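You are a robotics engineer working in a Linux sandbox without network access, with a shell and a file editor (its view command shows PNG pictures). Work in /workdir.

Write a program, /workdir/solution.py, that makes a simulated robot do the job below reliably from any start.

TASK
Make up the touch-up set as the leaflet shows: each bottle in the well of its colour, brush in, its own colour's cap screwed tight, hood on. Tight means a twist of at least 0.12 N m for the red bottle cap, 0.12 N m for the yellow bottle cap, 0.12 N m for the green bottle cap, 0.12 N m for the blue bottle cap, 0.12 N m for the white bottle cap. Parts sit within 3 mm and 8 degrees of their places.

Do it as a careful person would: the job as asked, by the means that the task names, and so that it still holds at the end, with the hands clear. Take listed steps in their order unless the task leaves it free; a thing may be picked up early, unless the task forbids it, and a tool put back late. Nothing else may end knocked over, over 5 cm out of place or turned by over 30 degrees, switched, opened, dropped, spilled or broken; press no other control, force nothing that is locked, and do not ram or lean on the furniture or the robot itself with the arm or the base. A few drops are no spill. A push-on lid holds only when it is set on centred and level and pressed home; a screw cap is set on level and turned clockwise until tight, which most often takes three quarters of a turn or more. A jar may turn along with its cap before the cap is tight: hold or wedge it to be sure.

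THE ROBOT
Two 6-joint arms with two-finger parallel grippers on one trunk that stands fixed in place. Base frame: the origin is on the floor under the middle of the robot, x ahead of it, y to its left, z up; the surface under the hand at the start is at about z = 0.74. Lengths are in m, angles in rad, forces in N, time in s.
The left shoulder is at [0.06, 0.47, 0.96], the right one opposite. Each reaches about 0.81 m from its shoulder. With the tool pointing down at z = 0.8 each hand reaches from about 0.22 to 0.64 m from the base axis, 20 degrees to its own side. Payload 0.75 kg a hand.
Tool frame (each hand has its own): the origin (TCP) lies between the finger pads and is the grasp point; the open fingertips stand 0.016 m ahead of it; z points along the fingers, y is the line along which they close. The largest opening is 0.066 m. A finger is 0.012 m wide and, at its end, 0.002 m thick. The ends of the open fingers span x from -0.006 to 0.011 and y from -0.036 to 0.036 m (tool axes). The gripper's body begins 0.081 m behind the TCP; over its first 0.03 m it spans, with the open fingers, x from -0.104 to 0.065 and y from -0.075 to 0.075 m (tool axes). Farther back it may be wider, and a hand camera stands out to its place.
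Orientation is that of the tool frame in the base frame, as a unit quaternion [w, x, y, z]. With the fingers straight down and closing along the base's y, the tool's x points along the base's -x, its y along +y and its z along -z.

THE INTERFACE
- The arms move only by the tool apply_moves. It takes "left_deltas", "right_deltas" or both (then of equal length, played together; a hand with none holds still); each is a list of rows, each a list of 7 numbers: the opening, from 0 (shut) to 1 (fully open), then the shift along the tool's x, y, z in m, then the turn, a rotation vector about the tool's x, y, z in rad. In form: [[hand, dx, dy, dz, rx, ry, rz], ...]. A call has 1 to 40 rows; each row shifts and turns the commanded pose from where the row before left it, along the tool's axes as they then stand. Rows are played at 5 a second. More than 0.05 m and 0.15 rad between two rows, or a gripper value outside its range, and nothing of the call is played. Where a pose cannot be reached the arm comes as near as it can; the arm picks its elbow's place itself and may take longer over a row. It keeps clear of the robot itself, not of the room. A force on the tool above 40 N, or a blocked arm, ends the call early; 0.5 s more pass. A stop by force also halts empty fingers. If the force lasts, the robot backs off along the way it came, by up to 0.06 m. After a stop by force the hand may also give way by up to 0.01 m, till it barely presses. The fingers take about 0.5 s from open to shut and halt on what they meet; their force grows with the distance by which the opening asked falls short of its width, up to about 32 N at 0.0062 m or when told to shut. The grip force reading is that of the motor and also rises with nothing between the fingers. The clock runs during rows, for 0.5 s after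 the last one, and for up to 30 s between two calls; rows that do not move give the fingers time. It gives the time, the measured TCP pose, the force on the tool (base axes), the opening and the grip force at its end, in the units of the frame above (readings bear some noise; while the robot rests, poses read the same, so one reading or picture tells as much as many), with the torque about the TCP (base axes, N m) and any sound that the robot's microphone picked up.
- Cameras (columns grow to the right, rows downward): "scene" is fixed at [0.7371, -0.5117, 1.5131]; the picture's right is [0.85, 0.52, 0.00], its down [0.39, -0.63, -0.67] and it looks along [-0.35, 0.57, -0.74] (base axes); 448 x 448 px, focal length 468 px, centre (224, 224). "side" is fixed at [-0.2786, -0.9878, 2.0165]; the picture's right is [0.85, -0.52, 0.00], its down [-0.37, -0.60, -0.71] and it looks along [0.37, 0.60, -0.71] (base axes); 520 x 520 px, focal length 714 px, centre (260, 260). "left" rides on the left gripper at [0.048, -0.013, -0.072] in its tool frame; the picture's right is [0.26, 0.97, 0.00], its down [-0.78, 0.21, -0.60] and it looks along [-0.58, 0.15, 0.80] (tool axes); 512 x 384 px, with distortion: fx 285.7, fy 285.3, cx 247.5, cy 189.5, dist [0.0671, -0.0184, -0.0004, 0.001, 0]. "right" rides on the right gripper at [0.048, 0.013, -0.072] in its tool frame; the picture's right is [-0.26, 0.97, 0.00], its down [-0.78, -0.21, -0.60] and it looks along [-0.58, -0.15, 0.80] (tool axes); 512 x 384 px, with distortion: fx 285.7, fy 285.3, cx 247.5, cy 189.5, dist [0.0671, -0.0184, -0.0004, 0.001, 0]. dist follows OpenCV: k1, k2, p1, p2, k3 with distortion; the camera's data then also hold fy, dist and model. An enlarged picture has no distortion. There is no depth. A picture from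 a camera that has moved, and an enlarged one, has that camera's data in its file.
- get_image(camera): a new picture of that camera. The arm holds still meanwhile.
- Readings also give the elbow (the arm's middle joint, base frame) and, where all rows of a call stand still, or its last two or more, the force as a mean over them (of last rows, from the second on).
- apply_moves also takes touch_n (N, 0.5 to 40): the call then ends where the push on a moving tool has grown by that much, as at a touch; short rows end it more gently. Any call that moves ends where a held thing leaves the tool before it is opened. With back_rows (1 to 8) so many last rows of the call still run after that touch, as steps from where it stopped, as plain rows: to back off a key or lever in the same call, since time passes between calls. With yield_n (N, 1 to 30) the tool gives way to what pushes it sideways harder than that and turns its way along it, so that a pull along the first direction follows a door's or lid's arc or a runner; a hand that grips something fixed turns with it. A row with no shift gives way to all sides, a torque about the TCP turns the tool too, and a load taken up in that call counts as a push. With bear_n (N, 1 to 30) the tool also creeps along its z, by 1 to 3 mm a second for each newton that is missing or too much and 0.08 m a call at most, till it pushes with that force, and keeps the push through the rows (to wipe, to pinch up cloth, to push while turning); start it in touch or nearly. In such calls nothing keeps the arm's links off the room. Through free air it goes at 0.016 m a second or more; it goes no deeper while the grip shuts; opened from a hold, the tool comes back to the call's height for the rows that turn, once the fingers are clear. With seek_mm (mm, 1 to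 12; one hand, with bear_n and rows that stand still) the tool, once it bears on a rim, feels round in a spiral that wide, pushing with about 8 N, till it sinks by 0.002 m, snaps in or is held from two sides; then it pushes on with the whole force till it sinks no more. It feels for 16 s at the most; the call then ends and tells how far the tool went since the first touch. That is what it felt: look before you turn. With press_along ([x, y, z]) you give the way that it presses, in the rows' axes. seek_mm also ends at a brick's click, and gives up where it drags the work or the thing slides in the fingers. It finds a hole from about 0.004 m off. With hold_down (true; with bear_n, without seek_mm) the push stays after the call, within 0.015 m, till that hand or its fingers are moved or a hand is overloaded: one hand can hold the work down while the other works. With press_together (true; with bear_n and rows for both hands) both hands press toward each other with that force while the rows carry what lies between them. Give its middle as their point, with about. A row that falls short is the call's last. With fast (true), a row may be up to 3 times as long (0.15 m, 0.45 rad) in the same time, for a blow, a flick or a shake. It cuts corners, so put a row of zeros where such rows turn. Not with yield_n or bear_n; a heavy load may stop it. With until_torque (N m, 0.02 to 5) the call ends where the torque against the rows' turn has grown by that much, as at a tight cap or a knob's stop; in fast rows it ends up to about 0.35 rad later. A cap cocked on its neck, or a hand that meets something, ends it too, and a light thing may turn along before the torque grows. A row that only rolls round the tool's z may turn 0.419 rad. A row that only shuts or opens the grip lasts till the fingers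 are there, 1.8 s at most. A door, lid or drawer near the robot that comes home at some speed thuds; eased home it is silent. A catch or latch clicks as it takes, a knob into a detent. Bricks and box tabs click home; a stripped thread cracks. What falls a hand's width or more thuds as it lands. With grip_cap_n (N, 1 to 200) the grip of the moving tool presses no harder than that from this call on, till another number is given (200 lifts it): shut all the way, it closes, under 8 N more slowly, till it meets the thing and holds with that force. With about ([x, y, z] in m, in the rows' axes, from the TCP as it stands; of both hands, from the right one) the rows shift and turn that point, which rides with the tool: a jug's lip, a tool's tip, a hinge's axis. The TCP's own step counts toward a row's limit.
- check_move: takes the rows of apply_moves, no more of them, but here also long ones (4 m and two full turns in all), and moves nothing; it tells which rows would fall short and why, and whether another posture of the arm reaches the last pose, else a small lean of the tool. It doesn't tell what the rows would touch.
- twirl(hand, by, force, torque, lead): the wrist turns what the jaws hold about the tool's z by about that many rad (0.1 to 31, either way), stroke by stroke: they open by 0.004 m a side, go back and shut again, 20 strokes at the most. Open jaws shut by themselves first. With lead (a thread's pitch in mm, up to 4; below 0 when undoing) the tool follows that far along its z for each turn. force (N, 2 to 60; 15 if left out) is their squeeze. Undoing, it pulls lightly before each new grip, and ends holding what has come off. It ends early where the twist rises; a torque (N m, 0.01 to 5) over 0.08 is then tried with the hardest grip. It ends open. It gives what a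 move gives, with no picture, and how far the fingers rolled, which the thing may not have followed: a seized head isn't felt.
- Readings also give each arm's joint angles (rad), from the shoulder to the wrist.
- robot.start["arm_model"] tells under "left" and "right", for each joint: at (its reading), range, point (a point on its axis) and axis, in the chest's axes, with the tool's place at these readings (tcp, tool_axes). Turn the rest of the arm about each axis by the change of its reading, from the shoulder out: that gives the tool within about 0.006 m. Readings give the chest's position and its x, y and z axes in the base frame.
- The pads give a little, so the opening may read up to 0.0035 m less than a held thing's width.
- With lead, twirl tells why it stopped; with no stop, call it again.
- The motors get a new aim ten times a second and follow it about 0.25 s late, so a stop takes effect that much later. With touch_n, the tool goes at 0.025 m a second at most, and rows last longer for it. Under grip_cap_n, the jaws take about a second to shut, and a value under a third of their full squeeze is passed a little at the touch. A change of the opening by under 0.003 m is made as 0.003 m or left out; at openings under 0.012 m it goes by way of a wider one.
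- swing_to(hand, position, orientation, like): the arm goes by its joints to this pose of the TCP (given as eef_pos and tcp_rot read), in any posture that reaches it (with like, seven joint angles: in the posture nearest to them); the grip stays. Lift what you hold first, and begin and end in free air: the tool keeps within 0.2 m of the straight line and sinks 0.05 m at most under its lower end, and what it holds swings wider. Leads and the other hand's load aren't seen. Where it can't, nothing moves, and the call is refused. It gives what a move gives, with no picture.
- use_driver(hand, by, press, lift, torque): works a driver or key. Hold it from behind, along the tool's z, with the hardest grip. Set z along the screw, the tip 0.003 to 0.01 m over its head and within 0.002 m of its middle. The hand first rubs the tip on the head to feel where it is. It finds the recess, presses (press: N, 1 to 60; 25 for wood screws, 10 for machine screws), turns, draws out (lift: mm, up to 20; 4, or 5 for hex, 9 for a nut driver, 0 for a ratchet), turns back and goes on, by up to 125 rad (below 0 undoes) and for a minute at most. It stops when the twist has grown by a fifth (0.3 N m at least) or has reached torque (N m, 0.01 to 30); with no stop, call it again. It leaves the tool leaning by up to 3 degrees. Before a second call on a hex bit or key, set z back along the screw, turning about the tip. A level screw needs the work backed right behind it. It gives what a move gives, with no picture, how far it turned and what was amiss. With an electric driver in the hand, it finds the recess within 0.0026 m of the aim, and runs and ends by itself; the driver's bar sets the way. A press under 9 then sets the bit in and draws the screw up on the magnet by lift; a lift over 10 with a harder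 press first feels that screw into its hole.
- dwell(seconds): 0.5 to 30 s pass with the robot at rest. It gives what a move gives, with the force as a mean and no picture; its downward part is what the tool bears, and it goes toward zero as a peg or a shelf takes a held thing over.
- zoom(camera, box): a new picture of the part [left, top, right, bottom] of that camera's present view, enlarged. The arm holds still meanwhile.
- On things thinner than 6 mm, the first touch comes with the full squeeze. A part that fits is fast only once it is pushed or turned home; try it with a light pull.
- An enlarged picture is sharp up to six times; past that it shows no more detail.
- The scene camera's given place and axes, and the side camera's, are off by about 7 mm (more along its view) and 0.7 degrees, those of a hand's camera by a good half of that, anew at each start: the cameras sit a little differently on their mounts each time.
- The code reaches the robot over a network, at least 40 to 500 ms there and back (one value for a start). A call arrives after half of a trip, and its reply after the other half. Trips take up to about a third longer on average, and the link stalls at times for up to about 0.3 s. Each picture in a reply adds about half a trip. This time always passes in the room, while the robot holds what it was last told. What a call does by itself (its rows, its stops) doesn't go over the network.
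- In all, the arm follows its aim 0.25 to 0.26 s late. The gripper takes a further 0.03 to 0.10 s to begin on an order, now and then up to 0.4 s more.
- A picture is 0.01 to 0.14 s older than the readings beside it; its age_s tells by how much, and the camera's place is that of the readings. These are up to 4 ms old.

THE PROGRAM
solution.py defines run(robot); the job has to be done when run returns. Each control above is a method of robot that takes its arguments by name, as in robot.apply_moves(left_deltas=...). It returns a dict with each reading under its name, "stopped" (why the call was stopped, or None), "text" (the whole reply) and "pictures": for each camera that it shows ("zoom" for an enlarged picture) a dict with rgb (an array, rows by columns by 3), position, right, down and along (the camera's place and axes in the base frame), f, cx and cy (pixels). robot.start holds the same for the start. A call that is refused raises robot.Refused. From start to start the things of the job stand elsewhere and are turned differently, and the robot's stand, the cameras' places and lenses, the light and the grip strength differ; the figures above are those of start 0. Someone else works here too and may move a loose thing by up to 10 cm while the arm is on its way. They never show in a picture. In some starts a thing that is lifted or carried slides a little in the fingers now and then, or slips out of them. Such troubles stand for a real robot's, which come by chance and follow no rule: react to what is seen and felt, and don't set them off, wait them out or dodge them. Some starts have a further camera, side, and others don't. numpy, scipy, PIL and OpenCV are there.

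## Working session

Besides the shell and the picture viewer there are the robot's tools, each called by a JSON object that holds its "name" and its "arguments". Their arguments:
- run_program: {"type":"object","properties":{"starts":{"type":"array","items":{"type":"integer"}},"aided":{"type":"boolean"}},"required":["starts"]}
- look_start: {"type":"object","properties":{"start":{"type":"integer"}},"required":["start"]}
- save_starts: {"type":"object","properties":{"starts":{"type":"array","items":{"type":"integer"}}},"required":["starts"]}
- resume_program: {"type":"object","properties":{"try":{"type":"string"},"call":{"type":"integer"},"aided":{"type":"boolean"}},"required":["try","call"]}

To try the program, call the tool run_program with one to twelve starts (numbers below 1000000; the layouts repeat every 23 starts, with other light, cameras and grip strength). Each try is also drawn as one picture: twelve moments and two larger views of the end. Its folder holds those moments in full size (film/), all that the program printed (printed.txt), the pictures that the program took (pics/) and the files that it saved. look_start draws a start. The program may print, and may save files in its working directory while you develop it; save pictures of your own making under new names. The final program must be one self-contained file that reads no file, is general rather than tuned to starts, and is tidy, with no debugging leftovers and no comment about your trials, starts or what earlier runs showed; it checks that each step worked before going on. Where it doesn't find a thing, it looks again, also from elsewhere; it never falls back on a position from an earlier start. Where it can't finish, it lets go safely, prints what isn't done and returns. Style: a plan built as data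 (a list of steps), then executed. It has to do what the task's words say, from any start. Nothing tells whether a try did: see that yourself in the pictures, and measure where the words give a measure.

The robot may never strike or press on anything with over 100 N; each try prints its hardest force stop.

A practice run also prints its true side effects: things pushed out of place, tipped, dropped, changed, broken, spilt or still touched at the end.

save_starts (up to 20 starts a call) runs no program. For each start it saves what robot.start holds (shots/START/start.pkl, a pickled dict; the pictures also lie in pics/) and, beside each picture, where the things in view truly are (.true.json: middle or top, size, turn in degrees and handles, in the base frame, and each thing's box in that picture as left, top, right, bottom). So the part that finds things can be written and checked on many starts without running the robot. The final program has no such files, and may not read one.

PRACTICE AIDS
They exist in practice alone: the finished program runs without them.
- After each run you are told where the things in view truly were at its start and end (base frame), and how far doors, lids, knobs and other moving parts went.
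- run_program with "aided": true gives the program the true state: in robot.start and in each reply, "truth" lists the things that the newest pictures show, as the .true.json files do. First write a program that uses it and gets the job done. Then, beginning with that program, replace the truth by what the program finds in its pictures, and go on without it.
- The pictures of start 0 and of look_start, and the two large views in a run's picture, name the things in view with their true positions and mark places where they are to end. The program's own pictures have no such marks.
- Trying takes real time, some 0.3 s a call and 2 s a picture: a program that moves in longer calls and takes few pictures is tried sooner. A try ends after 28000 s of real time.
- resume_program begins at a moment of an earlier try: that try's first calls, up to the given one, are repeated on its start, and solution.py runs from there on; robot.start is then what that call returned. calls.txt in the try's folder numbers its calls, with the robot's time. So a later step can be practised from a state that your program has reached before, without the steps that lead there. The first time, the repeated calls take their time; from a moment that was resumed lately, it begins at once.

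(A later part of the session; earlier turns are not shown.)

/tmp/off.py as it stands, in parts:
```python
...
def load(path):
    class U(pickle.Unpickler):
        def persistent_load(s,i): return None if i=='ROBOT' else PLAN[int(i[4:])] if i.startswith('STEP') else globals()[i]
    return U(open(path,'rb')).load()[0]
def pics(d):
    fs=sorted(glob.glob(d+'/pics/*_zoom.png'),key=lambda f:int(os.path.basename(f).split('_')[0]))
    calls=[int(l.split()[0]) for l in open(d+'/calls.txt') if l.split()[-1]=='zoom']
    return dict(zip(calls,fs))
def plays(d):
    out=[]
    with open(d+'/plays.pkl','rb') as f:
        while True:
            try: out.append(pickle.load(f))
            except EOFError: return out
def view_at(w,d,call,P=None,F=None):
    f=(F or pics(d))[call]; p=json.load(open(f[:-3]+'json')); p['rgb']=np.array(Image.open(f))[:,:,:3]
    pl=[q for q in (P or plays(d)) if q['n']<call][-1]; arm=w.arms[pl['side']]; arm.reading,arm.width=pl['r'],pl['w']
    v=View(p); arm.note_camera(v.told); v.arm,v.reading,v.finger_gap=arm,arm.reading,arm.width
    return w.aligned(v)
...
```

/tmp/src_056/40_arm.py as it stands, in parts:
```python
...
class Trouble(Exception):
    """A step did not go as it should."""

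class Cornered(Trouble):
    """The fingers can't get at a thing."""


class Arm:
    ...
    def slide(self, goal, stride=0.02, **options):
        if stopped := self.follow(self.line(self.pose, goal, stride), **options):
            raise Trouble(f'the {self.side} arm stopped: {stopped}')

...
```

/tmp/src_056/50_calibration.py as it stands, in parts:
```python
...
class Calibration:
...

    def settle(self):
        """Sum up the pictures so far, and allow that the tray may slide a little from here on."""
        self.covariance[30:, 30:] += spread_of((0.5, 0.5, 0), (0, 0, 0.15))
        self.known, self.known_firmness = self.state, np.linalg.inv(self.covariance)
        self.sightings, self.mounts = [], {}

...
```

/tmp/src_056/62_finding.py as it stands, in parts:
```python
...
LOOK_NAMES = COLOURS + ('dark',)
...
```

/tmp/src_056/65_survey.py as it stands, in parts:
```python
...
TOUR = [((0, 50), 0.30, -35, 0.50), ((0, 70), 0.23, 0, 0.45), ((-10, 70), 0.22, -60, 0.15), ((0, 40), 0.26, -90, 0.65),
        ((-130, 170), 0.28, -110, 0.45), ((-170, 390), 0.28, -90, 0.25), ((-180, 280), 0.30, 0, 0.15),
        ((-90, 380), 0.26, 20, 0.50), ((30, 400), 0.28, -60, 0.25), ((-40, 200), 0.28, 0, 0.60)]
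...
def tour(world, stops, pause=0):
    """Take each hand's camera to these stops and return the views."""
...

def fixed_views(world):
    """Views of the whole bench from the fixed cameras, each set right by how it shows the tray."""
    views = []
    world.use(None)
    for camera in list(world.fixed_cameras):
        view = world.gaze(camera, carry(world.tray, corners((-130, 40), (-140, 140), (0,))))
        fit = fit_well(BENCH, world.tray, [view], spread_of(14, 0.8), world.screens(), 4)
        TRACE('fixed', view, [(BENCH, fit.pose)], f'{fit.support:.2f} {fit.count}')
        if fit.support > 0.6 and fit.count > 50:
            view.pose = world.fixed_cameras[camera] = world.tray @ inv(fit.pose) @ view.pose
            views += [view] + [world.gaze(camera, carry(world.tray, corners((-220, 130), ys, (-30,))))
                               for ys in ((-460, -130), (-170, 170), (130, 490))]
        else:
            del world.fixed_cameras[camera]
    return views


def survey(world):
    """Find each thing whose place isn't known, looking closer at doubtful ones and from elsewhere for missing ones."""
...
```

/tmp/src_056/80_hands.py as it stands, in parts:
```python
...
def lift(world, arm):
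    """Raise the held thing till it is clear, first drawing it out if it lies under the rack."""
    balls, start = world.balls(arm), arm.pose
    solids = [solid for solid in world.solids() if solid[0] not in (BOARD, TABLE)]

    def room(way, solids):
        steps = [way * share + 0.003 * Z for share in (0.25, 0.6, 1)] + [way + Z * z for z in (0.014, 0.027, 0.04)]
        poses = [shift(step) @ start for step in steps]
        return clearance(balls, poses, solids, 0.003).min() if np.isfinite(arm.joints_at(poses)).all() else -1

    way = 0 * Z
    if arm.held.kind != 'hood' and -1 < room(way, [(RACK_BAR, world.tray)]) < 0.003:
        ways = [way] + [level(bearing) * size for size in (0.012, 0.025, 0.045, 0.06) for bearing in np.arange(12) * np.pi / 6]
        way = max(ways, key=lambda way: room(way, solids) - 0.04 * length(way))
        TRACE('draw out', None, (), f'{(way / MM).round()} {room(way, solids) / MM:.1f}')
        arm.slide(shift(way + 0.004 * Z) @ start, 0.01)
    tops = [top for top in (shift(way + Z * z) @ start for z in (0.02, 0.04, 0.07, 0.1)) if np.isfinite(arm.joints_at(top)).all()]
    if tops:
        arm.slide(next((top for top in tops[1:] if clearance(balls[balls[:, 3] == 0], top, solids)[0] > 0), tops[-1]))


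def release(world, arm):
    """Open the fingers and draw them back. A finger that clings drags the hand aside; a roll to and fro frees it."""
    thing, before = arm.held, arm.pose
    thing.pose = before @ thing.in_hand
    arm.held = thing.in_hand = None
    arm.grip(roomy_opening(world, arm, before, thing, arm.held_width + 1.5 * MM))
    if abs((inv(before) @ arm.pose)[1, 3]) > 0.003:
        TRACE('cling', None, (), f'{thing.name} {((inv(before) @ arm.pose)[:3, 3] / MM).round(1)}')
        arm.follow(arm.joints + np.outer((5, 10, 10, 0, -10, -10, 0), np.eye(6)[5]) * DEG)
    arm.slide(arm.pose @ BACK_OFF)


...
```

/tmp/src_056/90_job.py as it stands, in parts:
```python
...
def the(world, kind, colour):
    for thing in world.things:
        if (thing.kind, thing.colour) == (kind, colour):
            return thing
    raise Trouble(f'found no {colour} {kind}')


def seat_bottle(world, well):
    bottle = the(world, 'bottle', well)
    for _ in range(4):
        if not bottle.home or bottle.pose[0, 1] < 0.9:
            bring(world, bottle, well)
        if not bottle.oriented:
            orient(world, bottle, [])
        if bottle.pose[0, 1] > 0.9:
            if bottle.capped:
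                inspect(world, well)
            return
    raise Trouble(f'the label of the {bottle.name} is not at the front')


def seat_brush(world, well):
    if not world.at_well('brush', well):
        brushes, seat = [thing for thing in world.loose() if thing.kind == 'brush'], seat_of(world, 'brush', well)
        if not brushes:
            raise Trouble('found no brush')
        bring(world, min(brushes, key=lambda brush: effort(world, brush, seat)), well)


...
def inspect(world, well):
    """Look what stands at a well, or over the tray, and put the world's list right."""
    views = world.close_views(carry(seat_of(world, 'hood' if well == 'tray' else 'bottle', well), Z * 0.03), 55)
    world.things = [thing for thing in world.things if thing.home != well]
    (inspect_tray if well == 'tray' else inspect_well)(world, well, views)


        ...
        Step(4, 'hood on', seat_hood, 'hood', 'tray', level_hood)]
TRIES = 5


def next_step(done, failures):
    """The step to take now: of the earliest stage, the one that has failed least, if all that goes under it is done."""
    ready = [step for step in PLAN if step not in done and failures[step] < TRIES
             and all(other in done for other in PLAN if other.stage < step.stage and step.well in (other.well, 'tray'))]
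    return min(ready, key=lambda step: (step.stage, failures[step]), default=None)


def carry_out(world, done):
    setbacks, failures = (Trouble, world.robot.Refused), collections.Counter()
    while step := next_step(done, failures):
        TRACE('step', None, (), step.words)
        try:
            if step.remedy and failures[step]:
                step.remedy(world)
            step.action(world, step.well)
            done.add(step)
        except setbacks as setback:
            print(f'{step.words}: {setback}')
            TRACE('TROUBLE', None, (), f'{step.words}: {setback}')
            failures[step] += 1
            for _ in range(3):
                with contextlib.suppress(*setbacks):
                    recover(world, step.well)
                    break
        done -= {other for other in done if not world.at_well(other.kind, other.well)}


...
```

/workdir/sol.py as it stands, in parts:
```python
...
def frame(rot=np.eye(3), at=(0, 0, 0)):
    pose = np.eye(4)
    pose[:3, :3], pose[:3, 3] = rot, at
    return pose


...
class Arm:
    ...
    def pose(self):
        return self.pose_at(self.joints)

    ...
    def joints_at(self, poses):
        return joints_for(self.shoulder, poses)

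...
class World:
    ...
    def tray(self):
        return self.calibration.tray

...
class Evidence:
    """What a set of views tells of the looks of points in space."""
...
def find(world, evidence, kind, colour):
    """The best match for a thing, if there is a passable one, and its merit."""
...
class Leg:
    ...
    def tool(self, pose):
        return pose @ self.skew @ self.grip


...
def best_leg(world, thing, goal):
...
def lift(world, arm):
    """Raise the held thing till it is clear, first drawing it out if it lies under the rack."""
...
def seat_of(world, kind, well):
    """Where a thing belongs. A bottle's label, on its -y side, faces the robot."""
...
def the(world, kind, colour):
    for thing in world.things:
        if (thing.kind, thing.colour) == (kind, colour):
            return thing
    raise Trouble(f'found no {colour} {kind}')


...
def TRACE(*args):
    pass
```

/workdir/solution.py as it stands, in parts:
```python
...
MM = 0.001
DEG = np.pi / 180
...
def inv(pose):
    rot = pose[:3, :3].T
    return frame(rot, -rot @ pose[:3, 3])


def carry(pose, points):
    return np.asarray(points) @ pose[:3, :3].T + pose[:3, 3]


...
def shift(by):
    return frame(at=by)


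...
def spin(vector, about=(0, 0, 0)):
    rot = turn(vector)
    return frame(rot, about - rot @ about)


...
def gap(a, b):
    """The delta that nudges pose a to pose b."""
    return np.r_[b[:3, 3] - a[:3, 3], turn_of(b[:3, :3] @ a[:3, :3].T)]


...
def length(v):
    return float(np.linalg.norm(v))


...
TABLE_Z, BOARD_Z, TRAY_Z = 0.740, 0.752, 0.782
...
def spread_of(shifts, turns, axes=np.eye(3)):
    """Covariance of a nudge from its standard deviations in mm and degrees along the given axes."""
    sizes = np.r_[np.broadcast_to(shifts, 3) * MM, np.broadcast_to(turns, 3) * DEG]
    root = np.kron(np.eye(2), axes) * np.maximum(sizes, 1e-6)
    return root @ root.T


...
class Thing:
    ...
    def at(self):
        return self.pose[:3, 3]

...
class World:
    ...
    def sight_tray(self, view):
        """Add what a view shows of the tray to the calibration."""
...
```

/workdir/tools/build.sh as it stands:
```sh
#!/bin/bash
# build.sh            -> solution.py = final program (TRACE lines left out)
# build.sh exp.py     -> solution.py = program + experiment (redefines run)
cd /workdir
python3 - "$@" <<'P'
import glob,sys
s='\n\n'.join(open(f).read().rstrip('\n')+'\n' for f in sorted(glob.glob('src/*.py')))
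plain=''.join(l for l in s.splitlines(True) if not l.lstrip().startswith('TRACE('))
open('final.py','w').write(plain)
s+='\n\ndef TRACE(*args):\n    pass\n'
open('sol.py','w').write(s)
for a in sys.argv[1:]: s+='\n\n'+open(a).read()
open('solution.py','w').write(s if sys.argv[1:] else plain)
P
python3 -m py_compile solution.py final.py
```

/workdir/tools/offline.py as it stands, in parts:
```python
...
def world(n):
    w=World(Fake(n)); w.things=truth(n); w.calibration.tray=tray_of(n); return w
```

View /tmp/a.jpg

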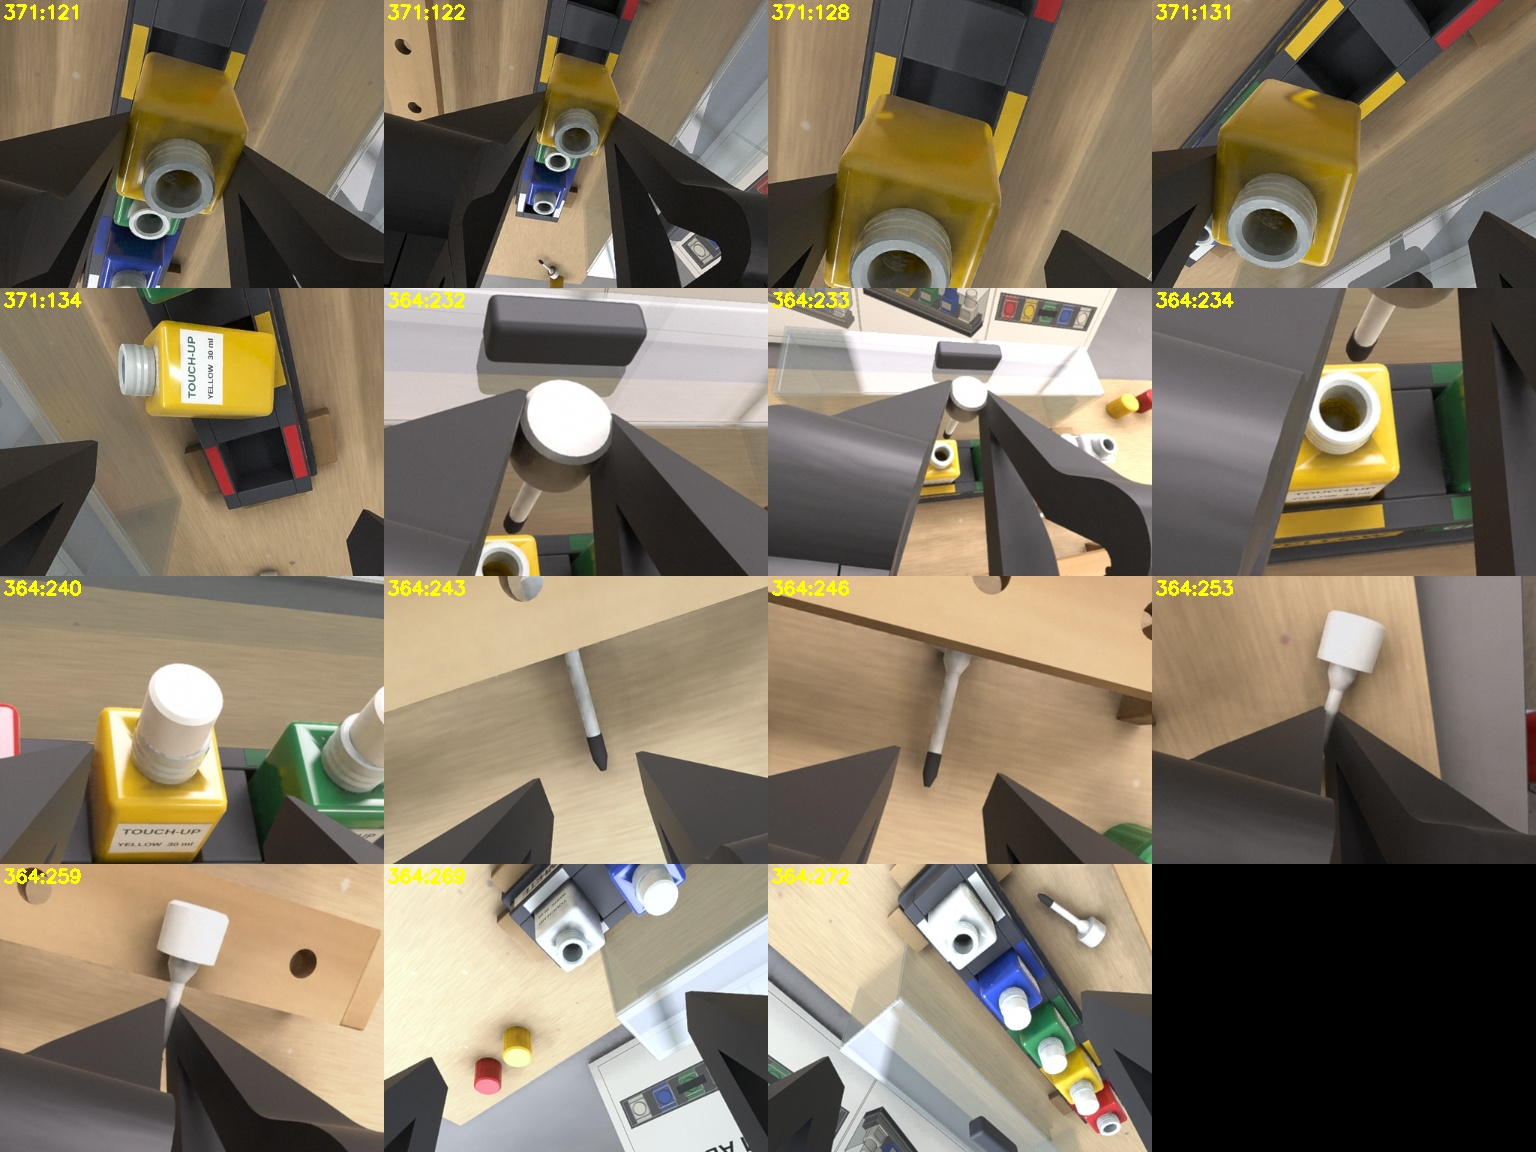

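View /tmp/b.jpg

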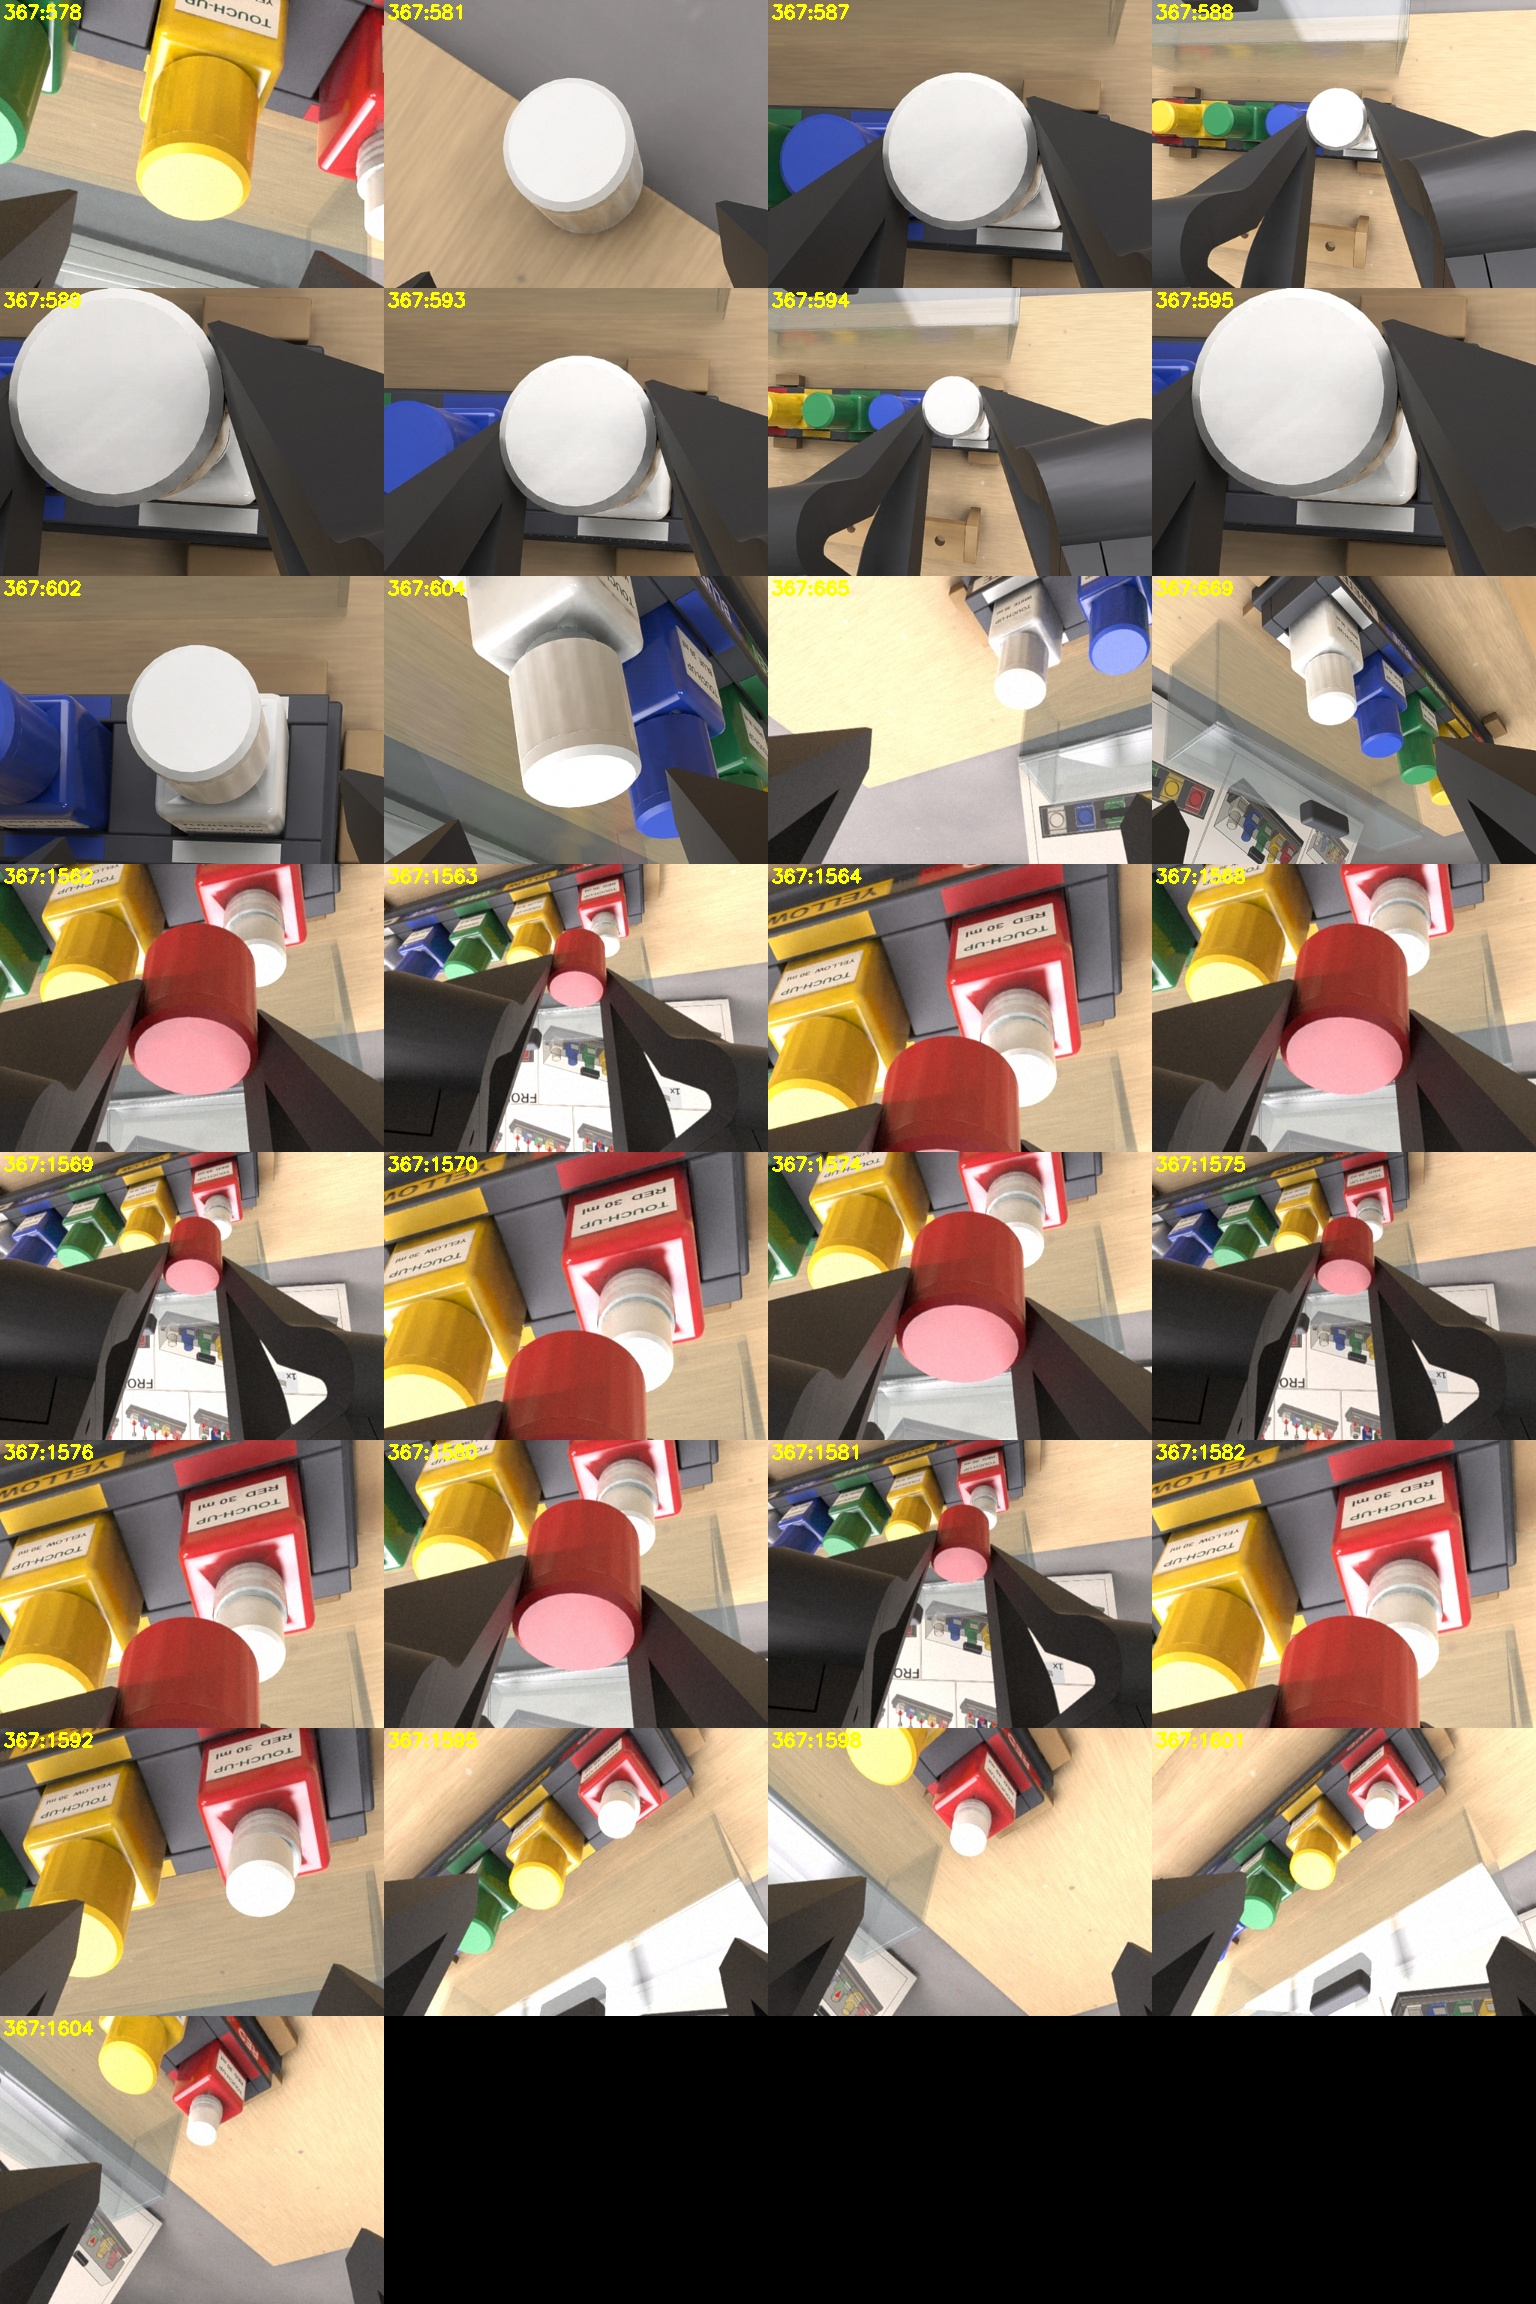

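```bash
cd /workdir && sed -n 88,112p src/62_finding.py && sed -n 150,239p src/62_finding.py && grep -n "def fit_well" -A16 src/30_vision.py && grep -n "^BOARD\|^TABLE" src/20_shapes.py
```

```text
        """The same, of only the views that show what lies round a point."""
        part = copy.copy(self)
        keep = [k for k, view in enumerate(self.views) if view.sees(point + corners(*[(-25, 25)] * 3)).any()]
        part.views, part.looks, part.depths = ([column[k] for k in keep] for column in (self.views, self.looks, self.depths))
        return part

    def __call__(self, points):
        """For each point and look, the share of the views in which it has that look; less where few show it."""
        flat = points.reshape(-1, 3)
        total, count = np.zeros((2, len(flat), len(LOOK_NAMES)), np.float32)
        for view, looks, depths in zip(self.views, self.looks, self.depths):
            pixels, depth = view.project(flat)
            seen = np.flatnonzero(view.inside(pixels))
            columns, rows = (pixels[seen] + 0.5).astype(int).T
            values, depth = looks[rows, columns], depth[seen]
            sharpness = np.minimum(view.f * MM / np.maximum(depth, 0.02), 1) ** 2 * (depth < depths[rows, columns] + MM)
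            weight = np.float32(sharpness)[:, None] * (values != UNKNOWN)
            total[seen] += weight * values
            count[seen] += weight
        return (total / (count + 0.15) / 100).reshape(*points.shape[:-1], -1)

    def score(self, kind, colour, poses):
        """How well a thing of this kind and colour would match the views in each pose (0 to 1).
        Glare and labels look white, so that counts in part for any colour."""
        points = np.vstack([points for points, _ in PROBES[kind]] + [SHELLS[kind]])
    lever[:3, 3:] = np.cross(thing[:3, 2] * point * MM, np.eye(3)).T
    return lever @ spread_of(shifts, turns, axes) @ lever.T


def climb(evidence, kind, colour, poses, freedom):
    """Better each pose's match by ever narrower random nudges. Returns those that end apart, best first, with their scores."""
    dice, count = np.random.default_rng(0), len(poses)
    for size in (1, 0.8, 0.6, 0.45, 0.3, 0.2):
        trials = np.repeat(poses, 20, 0)
        deltas = dice.normal(size=(len(trials), 6)) * freedom * size * np.repeat((0.6 * CORE_SIZES[kind] * MM, 20 * DEG), 3)
        deltas[::20] = 0
        core = trials[:, :3, 2] * CORES[kind] * MM
        trials[:, :3, :3] = Rotation.from_rotvec(deltas[:, 3:]).as_matrix() @ trials[:, :3, :3]
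        trials[:, :3, 3] += deltas[:, :3] + core - trials[:, :3, 2] * CORES[kind] * MM
        scores = evidence.score(kind, colour, trials).reshape(count, -1)
        poses, scores = trials[scores.argmax(1) + 20 * np.arange(count)], scores.max(1)
    kept = []
    for k in np.argsort(-scores):
        if all(poses[k, :3, 2] @ pose[:3, 2] < 0.95 or length(gap(pose, poses[k])[:3]) > 0.006 for pose, _ in kept):
            kept.append((poses[k], scores[k]))
    return kept


def best_views(views, thing, solids, most=5):
    """The views that show a thing largest."""
    points = carry(thing.pose, PROBES[thing.kind][0][0])
    worth = np.array([view.sees(points, solids).mean() * min(view.f * MM / length(view.eye - thing.at), 2) for view in views])
    return [views[k] for k in np.argsort(-worth)[:most] if worth[k] > 0.25]


def matches(world, evidence, kind, colour, cores, resting):
    """Things that match the views with their cores near these points, resting level or anyhow, each with its merit (0 to 1)."""
    guesses, solids = [], world.solids(opaque=True)
    rocks = kind == 'brush'
    for core in cores:
        part = evidence.near(core)
        if resting:
            poses, freedom = rest_poses(world.tray, kind, core), (1, 1, 0.3 * rocks, 0.4 * rocks, 0.4 * rocks, 1)
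        else:
            poses = np.array([frame(rot, core - rot[:, 2] * CORES[kind] * MM) for rot in Rotation.random(300, random_state=0).as_matrix()])
            poses, freedom = poses[np.argsort(-part.score(kind, colour, poses))[:12]], 1
        guesses += [(score, pose, part) for pose, score in climb(part, kind, colour, poses, freedom)[:4]]
    builds = (True, False) if kind == 'bottle' and colour in world.wound else (False,)
    for capped, (score, pose, part) in itertools.product(builds, sorted(guesses, key=lambda guess: -guess[0])[:6]):
        if score > 0.2:
            thing = Thing(kind, colour, pose, capped=capped)
            sizes = (2.5, 8) if not resting or rocks else ((3, 3, 1), (1, 1, 10))
            fit = fit_shape(thing.shape, pose, best_views(part.views, thing, solids), spread_about(pose, CORES[kind], *sizes), solids)
            thing.pose = fit.pose
            yield thing, 0.5 * part.score(kind, colour, fit.pose[None])[0] + 0.6 * fit.support * min(fit.count / 40, 1) + 0.08 * capped


def find(world, evidence, kind, colour):
    """The best match for a thing, if there is a passable one, and its merit."""
    cores = evidence.cores(kind, colour)
    best, most = None, 0.45
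    for some, resting in ((cores[:2], True), (cores[2:], True), (cores[:4], False)):
        for thing, merit in matches(world, evidence, kind, colour, some, resting):
            merit -= 0.07 * (not resting)
            if merit > most:
                best, most = thing, merit
            if most > 0.76:
                break
        if most > SURE:
            break
    TRACE('find', None, (), f'{colour} {kind} {most:.2f}')
    return best, most


INVENTORY = ([('bottle', colour) for colour in COLOURS[1:]] + [('cap', colour) for colour in COLOURS[1:]]
             + [('hood', 'dark'), ('bottle', 'white'), ('cap', 'white')] + [('brush', 'white')] * len(COLOURS))


def missing(world):
    wanted = collections.Counter(INVENTORY)
    for thing in world.things:
        wanted.subtract([(thing.kind, thing.colour)] + [('cap', thing.colour), ('brush', 'white')] * thing.capped)
    return list(wanted.elements())


def find_things(world, views):
    """Look through the views for each thing whose place isn't known. Returns those found, each with its merit."""
    evidence, found = Evidence(world, views), []
    for kind, colour in missing(world):
        thing, merit = find(world, evidence, kind, colour) if (kind, colour) in missing(world) else (None, 0)
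        if thing:
            world.things.append(thing)
            evidence.explain(thing)
            found.append((thing, merit))
    return found
247:def fit_well(shape, guess, views, spread, solids=(), tries=8):
248-    """The best of several fits that set out from here and there within the spread."""
249-    dice, fits = np.random.default_rng(1), []
250-    for k in range(tries):
251-        start = nudged(guess, dice.multivariate_normal(np.zeros(6), spread) * (k > 0))
252-        fits.append(fit_shape(shape, guess, views, spread, solids, start))
253-        if fits[-1].support > 0.78 and fits[-1].hold > 0.72 or not fits[0].count:
254-            break
255-    return max(fits, key=lambda fit: (fit.support + fit.hold) * min(fit.count / max(fits[0].count, 1) * 1.5, 1))
4:TABLE_Z, BOARD_Z, TRAY_Z = 0.740, 0.752, 0.782
55:BOARD = block((-199, 120), (-360, 360), (-42, -30))
56:TABLE = block((-235, 600), (-900, 620), (-80, -42))
```

```bash
cd /workdir && python3 - <<'P'
def sub(f,a,b):
    s=open('src/'+f).read(); assert s.count(a)==1,(f,a); open('src/'+f,'w').write(s.replace(a,b))
sub('62_finding.py',".reshape(*points.shape[:-1], -1)",".reshape(*points.shape[:-1], len(LOOK_NAMES))")
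sub('80_hands.py','''    """Open the fingers and draw them back. A finger that clings drags the hand aside; a roll to and fro frees it."""''',
 '''    """Open the fingers and draw them back. A roll to and fro frees a finger that clings: to a bottle, or so that it drags the hand."""''')
sub('80_hands.py',"    if abs((inv(before) @ arm.pose)[1, 3]) > 0.003:","    if thing.kind == 'bottle' and arm.opening > 0.036 or abs((inv(before) @ arm.pose)[1, 3]) > 0.003:")
sub('80_hands.py','''    """Raise the held thing till it is clear, first drawing it out if it lies under the rack."""''',
 '''    """Raise the held thing till it is clear, first drawing it out from under the rack, or a bottle in from the board's near edge."""''')
sub('80_hands.py','''    way = 0 * Z
    if arm.held.kind != 'hood' and''','''    way, inward = 0 * Z, X * (carry(world.tray, X * -0.165) - arm.held.at)
    if arm.held.kind != 'hood' and''')
sub('80_hands.py','''        TRACE('draw out', None, (), f'{(way / MM).round()} {room(way, solids) / MM:.1f}')
        arm.slide(shift(way + 0.004 * Z) @ start, 0.01)
''','''    elif arm.held.kind == 'bottle' and inward[0] > 0.005 and arm.held.at[2] > BOARD_Z + 0.025 and room(inward, solids) == 0.003:
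        way = inward
    if way.any():
        TRACE('draw out', None, (), f'{(way / MM).round()} {room(way, solids) / MM:.1f}')
        arm.slide(shift(way + 0.004 * Z) @ start, 0.01)
        arm.held.pose = shift(way) @ arm.held.pose
''')
sub('50_calibration.py','''    def settle(self):
        """Sum up the pictures so far, and allow that the tray may slide a little from here on."""
        self.covariance[30:, 30:] += spread_of((0.5, 0.5, 0), (0, 0, 0.15))''','''    def settle(self, slide=0.5):
        """Sum up the pictures so far, and allow that the tray may slide by about so many mm from here on."""
        self.covariance[30:, 30:] += spread_of((slide, slide, 0), (0, 0, 0.3 * slide))''')
sub('65_survey.py','''def fixed_views(world):''','''def follow_tray(world):
    """Look whether the tray has slid, and let the things that stand in it go along."""
    before = world.tray
    world.calibration.settle(8)
    tour(world, TOUR[:3])
    for thing in world.things:
        thing.pose = world.tray @ inv(before) @ thing.pose


def fixed_views(world):''')
sub('90_job.py','''    inspect(world, well)
    survey(world)''','''    follow_tray(world)
    inspect(world, well)
    survey(world)''')
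sub('40_arm.py','''class Cornered(Trouble):''','''class Missing(Trouble):
    """A search has not found a thing."""


class Cornered(Trouble):''')
sub('90_job.py',"raise Trouble(f'found no {colour} {kind}')","raise Missing(f'found no {colour} {kind}')")
sub('90_job.py',"raise Trouble('found no brush')","raise Missing('found no brush')")
sub('90_job.py',"TRIES = 5\n","TRIES, ALL_TRIES = 5, 10                                # failures allowed for a step and in all; a vain search counts twice\n")
sub('90_job.py',"    while step := next_step(done, failures):","    while sum(failures.values()) < ALL_TRIES and (step := next_step(done, failures)):")
sub('90_job.py',"            failures[step] += 1\n","            failures[step] += 1 + isinstance(setback, Missing)\n")
P
sed -n 112,146p src/62_finding.py; tools/build.sh; awk '{ if (length($0)>140) c++ } END {print c+0, "long lines"}' solution.py
cat > /tmp/ft.py <<'P'
exec(open('/tmp/off.py').read())
d='/workdir/runs/'+sys.argv[1]; t0=int(sys.argv[2]); P=plays(d); F=pics(d)
ck=[c for c in sorted(glob.glob(d+'/ck/*.pkl')) if int(c[-8:-4])>t0][0]
L=open(d+'/log.txt').read().split('\n'); calls=[int(l[1:].split()[0]) for l in L if ' tray ' in l and ' pic ' in l and int(l[1:].split()[0])>t0][:20]
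calls=calls[:3]+calls[10:13]
for off,yaw in (((0,0,0),0),((12,10,0),2),((-14,8,0),-2),((3,-16,0),1)):
    w,_=load(ck); w.things=[t for t in w.things if t.home]; true=w.tray; c=w.calibration; c.settle()
    M=shift(np.array(off)*MM)@spin(Z*yaw*DEG,true[:3,3])
    c.tray=M@true; c.known=c.state
    for t in w.things: t.pose=M@t.pose
    c.settle(8); out=[]
    for n in calls:
        w.sight_tray(view_at(w,d,n,P,F)); g=gap(true,w.tray); out.append('%.1f/%.1f'%(length(g[:3])/MM,g[5]/DEG))
    print(sys.argv[1],off,yaw,out,flush=True)
P
for a in "049_start344 694" "049_start344 858" "048_start342 600" "048_start334 600"; do timeout 100 python3 /tmp/ft.py $a 2>&1 | tail -4 & done; wait
```

```text
        points = np.vstack([points for points, _ in PROBES[kind]] + [SHELLS[kind]])
        looks = np.array([LOOK_NAMES.index(look or colour) for points, look in PROBES[kind] for _ in points])
        shares = self(points @ poses[:, :3, :3].transpose(0, 2, 1) + poses[:, None, :3, 3])
        inner = shares[:, np.arange(len(looks)), looks] * (1 + shares[:, :len(looks), 0] * (looks > 0))
        return np.minimum(inner, 1).mean(1) - 0.5 * shares[:, len(looks):, looks[0]].mean(1)

    def cores(self, kind, colour):
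        """Points at which the thickest part of such a thing may lie, the likeliest first."""
        look, size = LOOK_NAMES.index(colour), CORE_SIZES[kind]
        full = ndimage.gaussian_filter(self.filled[..., look], 0.55 * size * MM / GRID, mode='constant')
        peaks = self.grid[(full == ndimage.maximum_filter(full, 3)) & (full > 0.12)]
        inner, outer = (self(peaks[:, None] + points)[..., look].mean(1)
                        for points in (corners(*[(-0.5 * size, 0.5 * size)] * 3), ring(1.9 * size + 2, 0, 8)))
        heights = np.array([height + np.cos(lean * DEG) * CORES[kind] for lean, height in STANCES[kind]]) * MM
        aloft = abs((peaks[:, 2] - ground_under(self.tray, peaks))[:, None] - heights).min(1)
        rank = inner - 0.7 * outer - 0.3 * ramp(aloft, 0.008, 0.025)
        cores = []
        for k in np.argsort(-rank):
            if inner[k] > 0.15 and len(cores) < 12 and all(length(peaks[k] - core) > 0.015 for core in cores):
                cores.append(peaks[k])
        return cores


def ground_under(tray, points):
    flat = carry(inv(tray), points) * (1, 1, 0)
    return np.select([top.distance(flat + top.middle * Z) < 0 for top in (TRAY[0], BOARD)], (TRAY_Z, BOARD_Z), TABLE_Z)


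def rest_poses(tray, kind, core):
    """Poses in which a thing would rest on the tray, the board or the table with its core over this point."""
    rots = [(yaw[:3, :3] @ turn(Y * lean * DEG), height) for lean, height in STANCES[kind] for yaw in YAWS[::3 if lean == 90 else 5]]
    ground = ground_under(tray, core)
    return np.array([frame(rot, (*(core - rot[:, 2] * CORES[kind] * MM)[:2], ground + height * MM)) for rot, height in rots])


0 long lines
049_start344 (0, 0, 0) 0 ['0.4/-0.0', '0.1/0.0', '0.1/0.0', '0.2/0.0', '0.1/0.1', '0.0/0.0']
049_start344 (12, 10, 0) 2 ['15.6/2.0', '0.1/0.1', '0.1/0.1', '0.2/0.1', '0.1/0.1', '0.0/0.1']
049_start344 (-14, 8, 0) -2 ['5.7/-0.0', '5.7/-0.0', '5.7/-0.0', '5.7/-0.0', '5.7/-0.0', '5.7/-0.0']
049_start344 (3, -16, 0) 1 ['0.3/0.0', '0.1/0.0', '0.1/0.0', '0.1/0.0', '0.0/0.0', '0.0/0.0']
048_start334 (0, 0, 0) 0 ['1.1/-0.2', '0.7/-0.2', '0.6/-0.3', '0.6/-0.3', '0.8/-0.2', '0.7/-0.2']
048_start334 (12, 10, 0) 2 ['1.1/-0.2', '0.7/-0.2', '0.7/-0.2', '0.6/-0.2', '0.8/-0.2', '0.7/-0.2']
048_start334 (-14, 8, 0) -2 ['16.1/-2.0', '16.1/-2.0', '16.1/-2.0', '16.1/-2.0', '16.1/-2.0', '1.3/-0.4']
048_start334 (3, -16, 0) 1 ['1.3/-0.2', '0.7/-0.2', '0.7/-0.3', '0.6/-0.3', '0.8/-0.2', '0.6/-0.2']
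049_start344 (0, 0, 0) 0 ['0.0/0.0', '0.1/-0.0', '0.1/-0.0', '0.1/-0.0', '0.1/0.0', '0.1/0.0']
049_start344 (12, 10, 0) 2 ['0.2/-0.0', '0.2/-0.0', '0.2/-0.0', '0.3/-0.0', '0.2/0.0', '0.2/0.0']
049_start344 (-14, 8, 0) -2 ['5.5/-0.1', '5.5/-0.1', '5.5/-0.1', '5.5/-0.1', '5.5/-0.1', '5.5/-0.1']
049_start344 (3, -16, 0) 1 ['0.5/-0.1', '0.2/-0.1', '0.2/-0.1', '0.3/-0.0', '0.2/0.0', '0.1/-0.0']
048_start342 (0, 0, 0) 0 ['0.0/0.0', '0.0/0.0', '0.0/0.0', '1.0/-0.3', '1.3/-0.3', '1.3/-0.3']
048_start342 (12, 10, 0) 2 ['15.6/2.0', '15.6/2.0', '15.6/2.0', '1.1/-0.3', '1.3/-0.3', '1.2/-0.3']
048_start342 (-14, 8, 0) -2 ['16.1/-2.0', '16.1/-2.0', '3.8/-0.4', '1.9/-0.3', '1.9/-0.3', '1.9/-0.3']
048_start342 (3, -16, 0) 1 ['16.3/1.0', '16.3/1.0', '16.3/1.0', '1.3/-0.3', '1.4/-0.3', '1.4/-0.4']
```

```bash
cd /workdir && python3 - <<'P'
def sub(f,a,b):
    s=open('src/'+f).read(); assert s.count(a)==1,(f,a); open('src/'+f,'w').write(s.replace(a,b))
sub('65_survey.py','''    before = world.tray
    world.calibration.settle(8)
    tour(world, TOUR[:3])
    for thing in world.things:
        thing.pose = world.tray @ inv(before) @ thing.pose
''','''    for slide, stops in ((8, TOUR[:3]), (4, TOUR[1:3])):
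        before = world.tray
        world.calibration.settle(slide)
        tour(world, stops)
        for thing in world.things:
            thing.pose = world.tray @ inv(before) @ thing.pose
''')
s=open('/tmp/ft.py').read()
a=s.index("    c.settle(8); out=[]"); b=s.index("    print(sys.argv[1]")
s=s[:a]+'''    out=[]
    for slide,ns in ((8,calls),(4,calls[1:3]+calls[4:6])):
        before=w.tray; c.settle(slide)
        for n in ns:
            w.sight_tray(view_at(w,d,n,P,F)); g=gap(true,w.tray); out.append('%.1f'%(length(g[:3])/MM))
        for t in w.things: t.pose=w.tray@inv(before)@t.pose
'''+s[b:]+'''
if sys.argv[2]=='694':
    w,_=load(ck); vs=[view_at(w,d,n,P,F) for n in calls]; e=Evidence(w,vs); e.filled=e.filled*0
    print('empty search:',find(w,e,'bottle','blue'))
    # the drawing-in of a bottle at the near edge, with a stub arm
    w,_=load('/workdir/runs/049_start344/ck/0065.pkl'); b=the(w,'bottle','green'); b.pose=frame(b.pose[:3,:3],(*carry(w.tray,(-0.196,0.3,0))[:2],0.7805))
    w.things=[b]; leg=best_leg(w,b,seat_of(w,'bottle','green')); arm=leg.arm; arm.reading=arm.joints_at(leg.tool(leg.start))-arm.errors[:6]; arm.width=0.029
    b.in_hand=inv(arm.pose)@b.pose; arm.held=b; p0=arm.pose[:3,3]; arm.slide=lambda g,*a,**k: print('slide',((g[:3,3]-p0)/MM).round()); lift(w,arm); print(b.at/MM)
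'''
open('/tmp/ft.py','w').write(s)
P
tools/build.sh; for a in "049_start344 694" "049_start344 858" "048_start342 600" "048_start334 600"; do timeout 100 python3 /tmp/ft.py $a 2>&1 | tail -9 & done; wait; python3 tools/unused.py
```

```text
048_start334 (0, 0, 0) 0 ['1.1', '0.7', '0.6', '0.6', '0.8', '0.7', '0.5', '0.6', '0.8', '0.6']
048_start334 (12, 10, 0) 2 ['1.1', '0.7', '0.7', '0.6', '0.8', '0.7', '0.5', '0.6', '0.7', '0.6']
048_start334 (-14, 8, 0) -2 ['16.1', '16.1', '16.1', '16.1', '16.1', '1.3', '0.5', '0.6', '0.9', '0.7']
048_start334 (3, -16, 0) 1 ['1.3', '0.7', '0.7', '0.6', '0.8', '0.6', '0.4', '0.5', '0.8', '0.6']
049_start344 (0, 0, 0) 0 ['0.4', '0.1', '0.1', '0.2', '0.1', '0.0', '0.1', '0.9', '0.5', '0.3']
049_start344 (12, 10, 0) 2 ['15.6', '0.1', '0.1', '0.2', '0.1', '0.0', '0.0', '0.9', '0.5', '0.3']
049_start344 (-14, 8, 0) -2 ['5.7', '5.7', '5.7', '5.7', '5.7', '5.7', '0.2', '0.4', '0.3', '0.2']
049_start344 (3, -16, 0) 1 ['0.3', '0.1', '0.1', '0.1', '0.0', '0.0', '0.0', '0.0', '0.0', '0.1']
049_start344 (0, 0, 0) 0 ['0.0', '0.1', '0.1', '0.1', '0.1', '0.1', '0.1', '0.1', '0.1', '0.1']
049_start344 (12, 10, 0) 2 ['0.2', '0.2', '0.2', '0.3', '0.2', '0.2', '0.2', '0.2', '0.1', '0.1']
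049_start344 (-14, 8, 0) -2 ['5.5', '5.5', '5.5', '5.5', '5.5', '5.5', '0.1', '0.1', '0.2', '0.1']
049_start344 (3, -16, 0) 1 ['0.5', '0.2', '0.2', '0.3', '0.2', '0.1', '0.2', '0.2', '0.1', '0.1']
empty search: (None, 0.45)
slide [28.  0.  4.]
slide [28.  0. 40.]
[419.6 378.  780.5]
048_start342 (0, 0, 0) 0 ['0.0', '0.0', '0.0', '1.0', '1.3', '1.3', '1.3', '1.3', '1.5', '1.4']
048_start342 (12, 10, 0) 2 ['15.6', '15.6', '15.6', '1.1', '1.3', '1.2', '1.2', '1.2', '1.4', '1.4']
048_start342 (-14, 8, 0) -2 ['16.1', '16.1', '3.8', '1.9', '1.9', '1.9', '1.9', '1.9', '1.1', '1.1']
048_start342 (3, -16, 0) 1 ['16.3', '16.3', '16.3', '1.3', '1.4', '1.4', '1.4', '1.4', '1.4', '1.4']
unused def run 2215
default never given sees grow
default never given best_views most
longest 140 0
```

```bash
cd /workdir && sed -i "s/thing.kind == 'bottle' and arm.opening > 0.036 or abs/thing.kind == 'bottle' or abs/" src/80_hands.py && tools/build.sh && python3 - <<'P'
import pickle
m=pickle.load(open('shots/0/start.pkl','rb'))['arm_model']['left']
print([j['range'] for j in m['joints']] if 'joints' in m else m)
P
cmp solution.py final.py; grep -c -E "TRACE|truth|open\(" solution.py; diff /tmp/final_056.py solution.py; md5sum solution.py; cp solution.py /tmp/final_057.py
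```

```text
{'at': [1.04161, 0.15533, 0.0, 1.28386, 0.00175, 1.71339, 1.04057], 'range': [[-3.05433, 3.05433], [-1.81514, 1.22173], [0.0, 0.0], [0.03491, 3.10669], [-3.05433, 3.05433], [-1.8326, 2.19911], [-3.05433, 3.05433]], 'point': [[0.06, 0.47, -0.048], [0.06, 0.47, 0.0], [0.06, 0.47, 0.0], [0.1131, 0.3791, 0.2872], [0.2132, 0.208, 0.3134], [0.2633, 0.1224, 0.3265], [0.2626, 0.1233, 0.2218]], 'axis': [[0.0, 0.0, -1.0], [0.8632, 0.5049, 0.0], [0.0, 0.0, 0.0], [0.8632, 0.5049, 0.0], [-0.5005, 0.8557, -0.1311], [0.8633, 0.5047, -0.0017], [0.007, -0.0087, 0.9999]], 'slides': [False, False, False, False, False, False, False], 'tcp': [0.262, 0.1242, 0.1268], 'tool_axes': [[-1.0, 0.0004, 0.0063], [0.0004, 1.0, 0.0087], [-0.0063, 0.0087, -0.9999]]}
0
596a597,600
> class Missing(Trouble):
>     """A search has not found a thing."""
> 
> 
749,751c753,755
<     def settle(self):
<         """Sum up the pictures so far, and allow that the tray may slide a little from here on."""
<         self.covariance[30:, 30:] += spread_of((0.5, 0.5, 0), (0, 0, 0.15))
---
>     def settle(self, slide=0.5):
>         """Sum up the pictures so far, and allow that the tray may slide by about so many mm from here on."""
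>         self.covariance[30:, 30:] += spread_of((slide, slide, 0), (0, 0, 0.3 * slide))
1166c1170
<         return (total / (count + 0.15) / 100).reshape(*points.shape[:-1], -1)
---
>         return (total / (count + 0.15) / 100).reshape(*points.shape[:-1], len(LOOK_NAMES))
1413a1418,1427
> def follow_tray(world):
>     """Look whether the tray has slid, and let the things that stand in it go along."""
>     for slide, stops in ((8, TOUR[:3]), (4, TOUR[1:3])):
>         before = world.tray
>         world.calibration.settle(slide)
>         tour(world, stops)
>         for thing in world.things:
>             thing.pose = world.tray @ inv(before) @ thing.pose
> 
> 
1776c1790
<     """Raise the held thing till it is clear, first drawing it out if it lies under the rack."""
---
>     """Raise the held thing till it is clear, first drawing it out from under the rack, or a bottle in from the board's near edge."""
1785c1799
<     way = 0 * Z
---
>     way, inward = 0 * Z, X * (carry(world.tray, X * -0.165) - arm.held.at)
1788a1803,1805
>     elif arm.held.kind == 'bottle' and inward[0] > 0.005 and arm.held.at[2] > BOARD_Z + 0.025 and room(inward, solids) == 0.003:
>         way = inward
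>     if way.any():
1789a1807
>         arm.held.pose = shift(way) @ arm.held.pose
1796c1814
<     """Open the fingers and draw them back. A finger that clings drags the hand aside; a roll to and fro frees it."""
---
>     """Open the fingers and draw them back. A roll to and fro frees a finger that clings: to a bottle, or so that it drags the hand."""
1801c1819
<     if abs((inv(before) @ arm.pose)[1, 3]) > 0.003:
---
>     if thing.kind == 'bottle' or abs((inv(before) @ arm.pose)[1, 3]) > 0.003:
2002c2020
<     raise Trouble(f'found no {colour} {kind}')
---
>     raise Missing(f'found no {colour} {kind}')
2023c2041
<             raise Trouble('found no brush')
---
>             raise Missing('found no brush')
2146a2165
>     follow_tray(world)
2168c2187
< TRIES = 5
---
> TRIES, ALL_TRIES = 5, 10                                # failures allowed for a step and in all; a vain search counts twice
2180c2199
<     while step := next_step(done, failures):
---
>     while sum(failures.values()) < ALL_TRIES and (step := next_step(done, failures)):
2188c2207
<             failures[step] += 1
---
>             failures[step] += 1 + isinstance(setback, Missing)
adeb21b3f30595fb41efa16579fc2ec3  solution.py
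```

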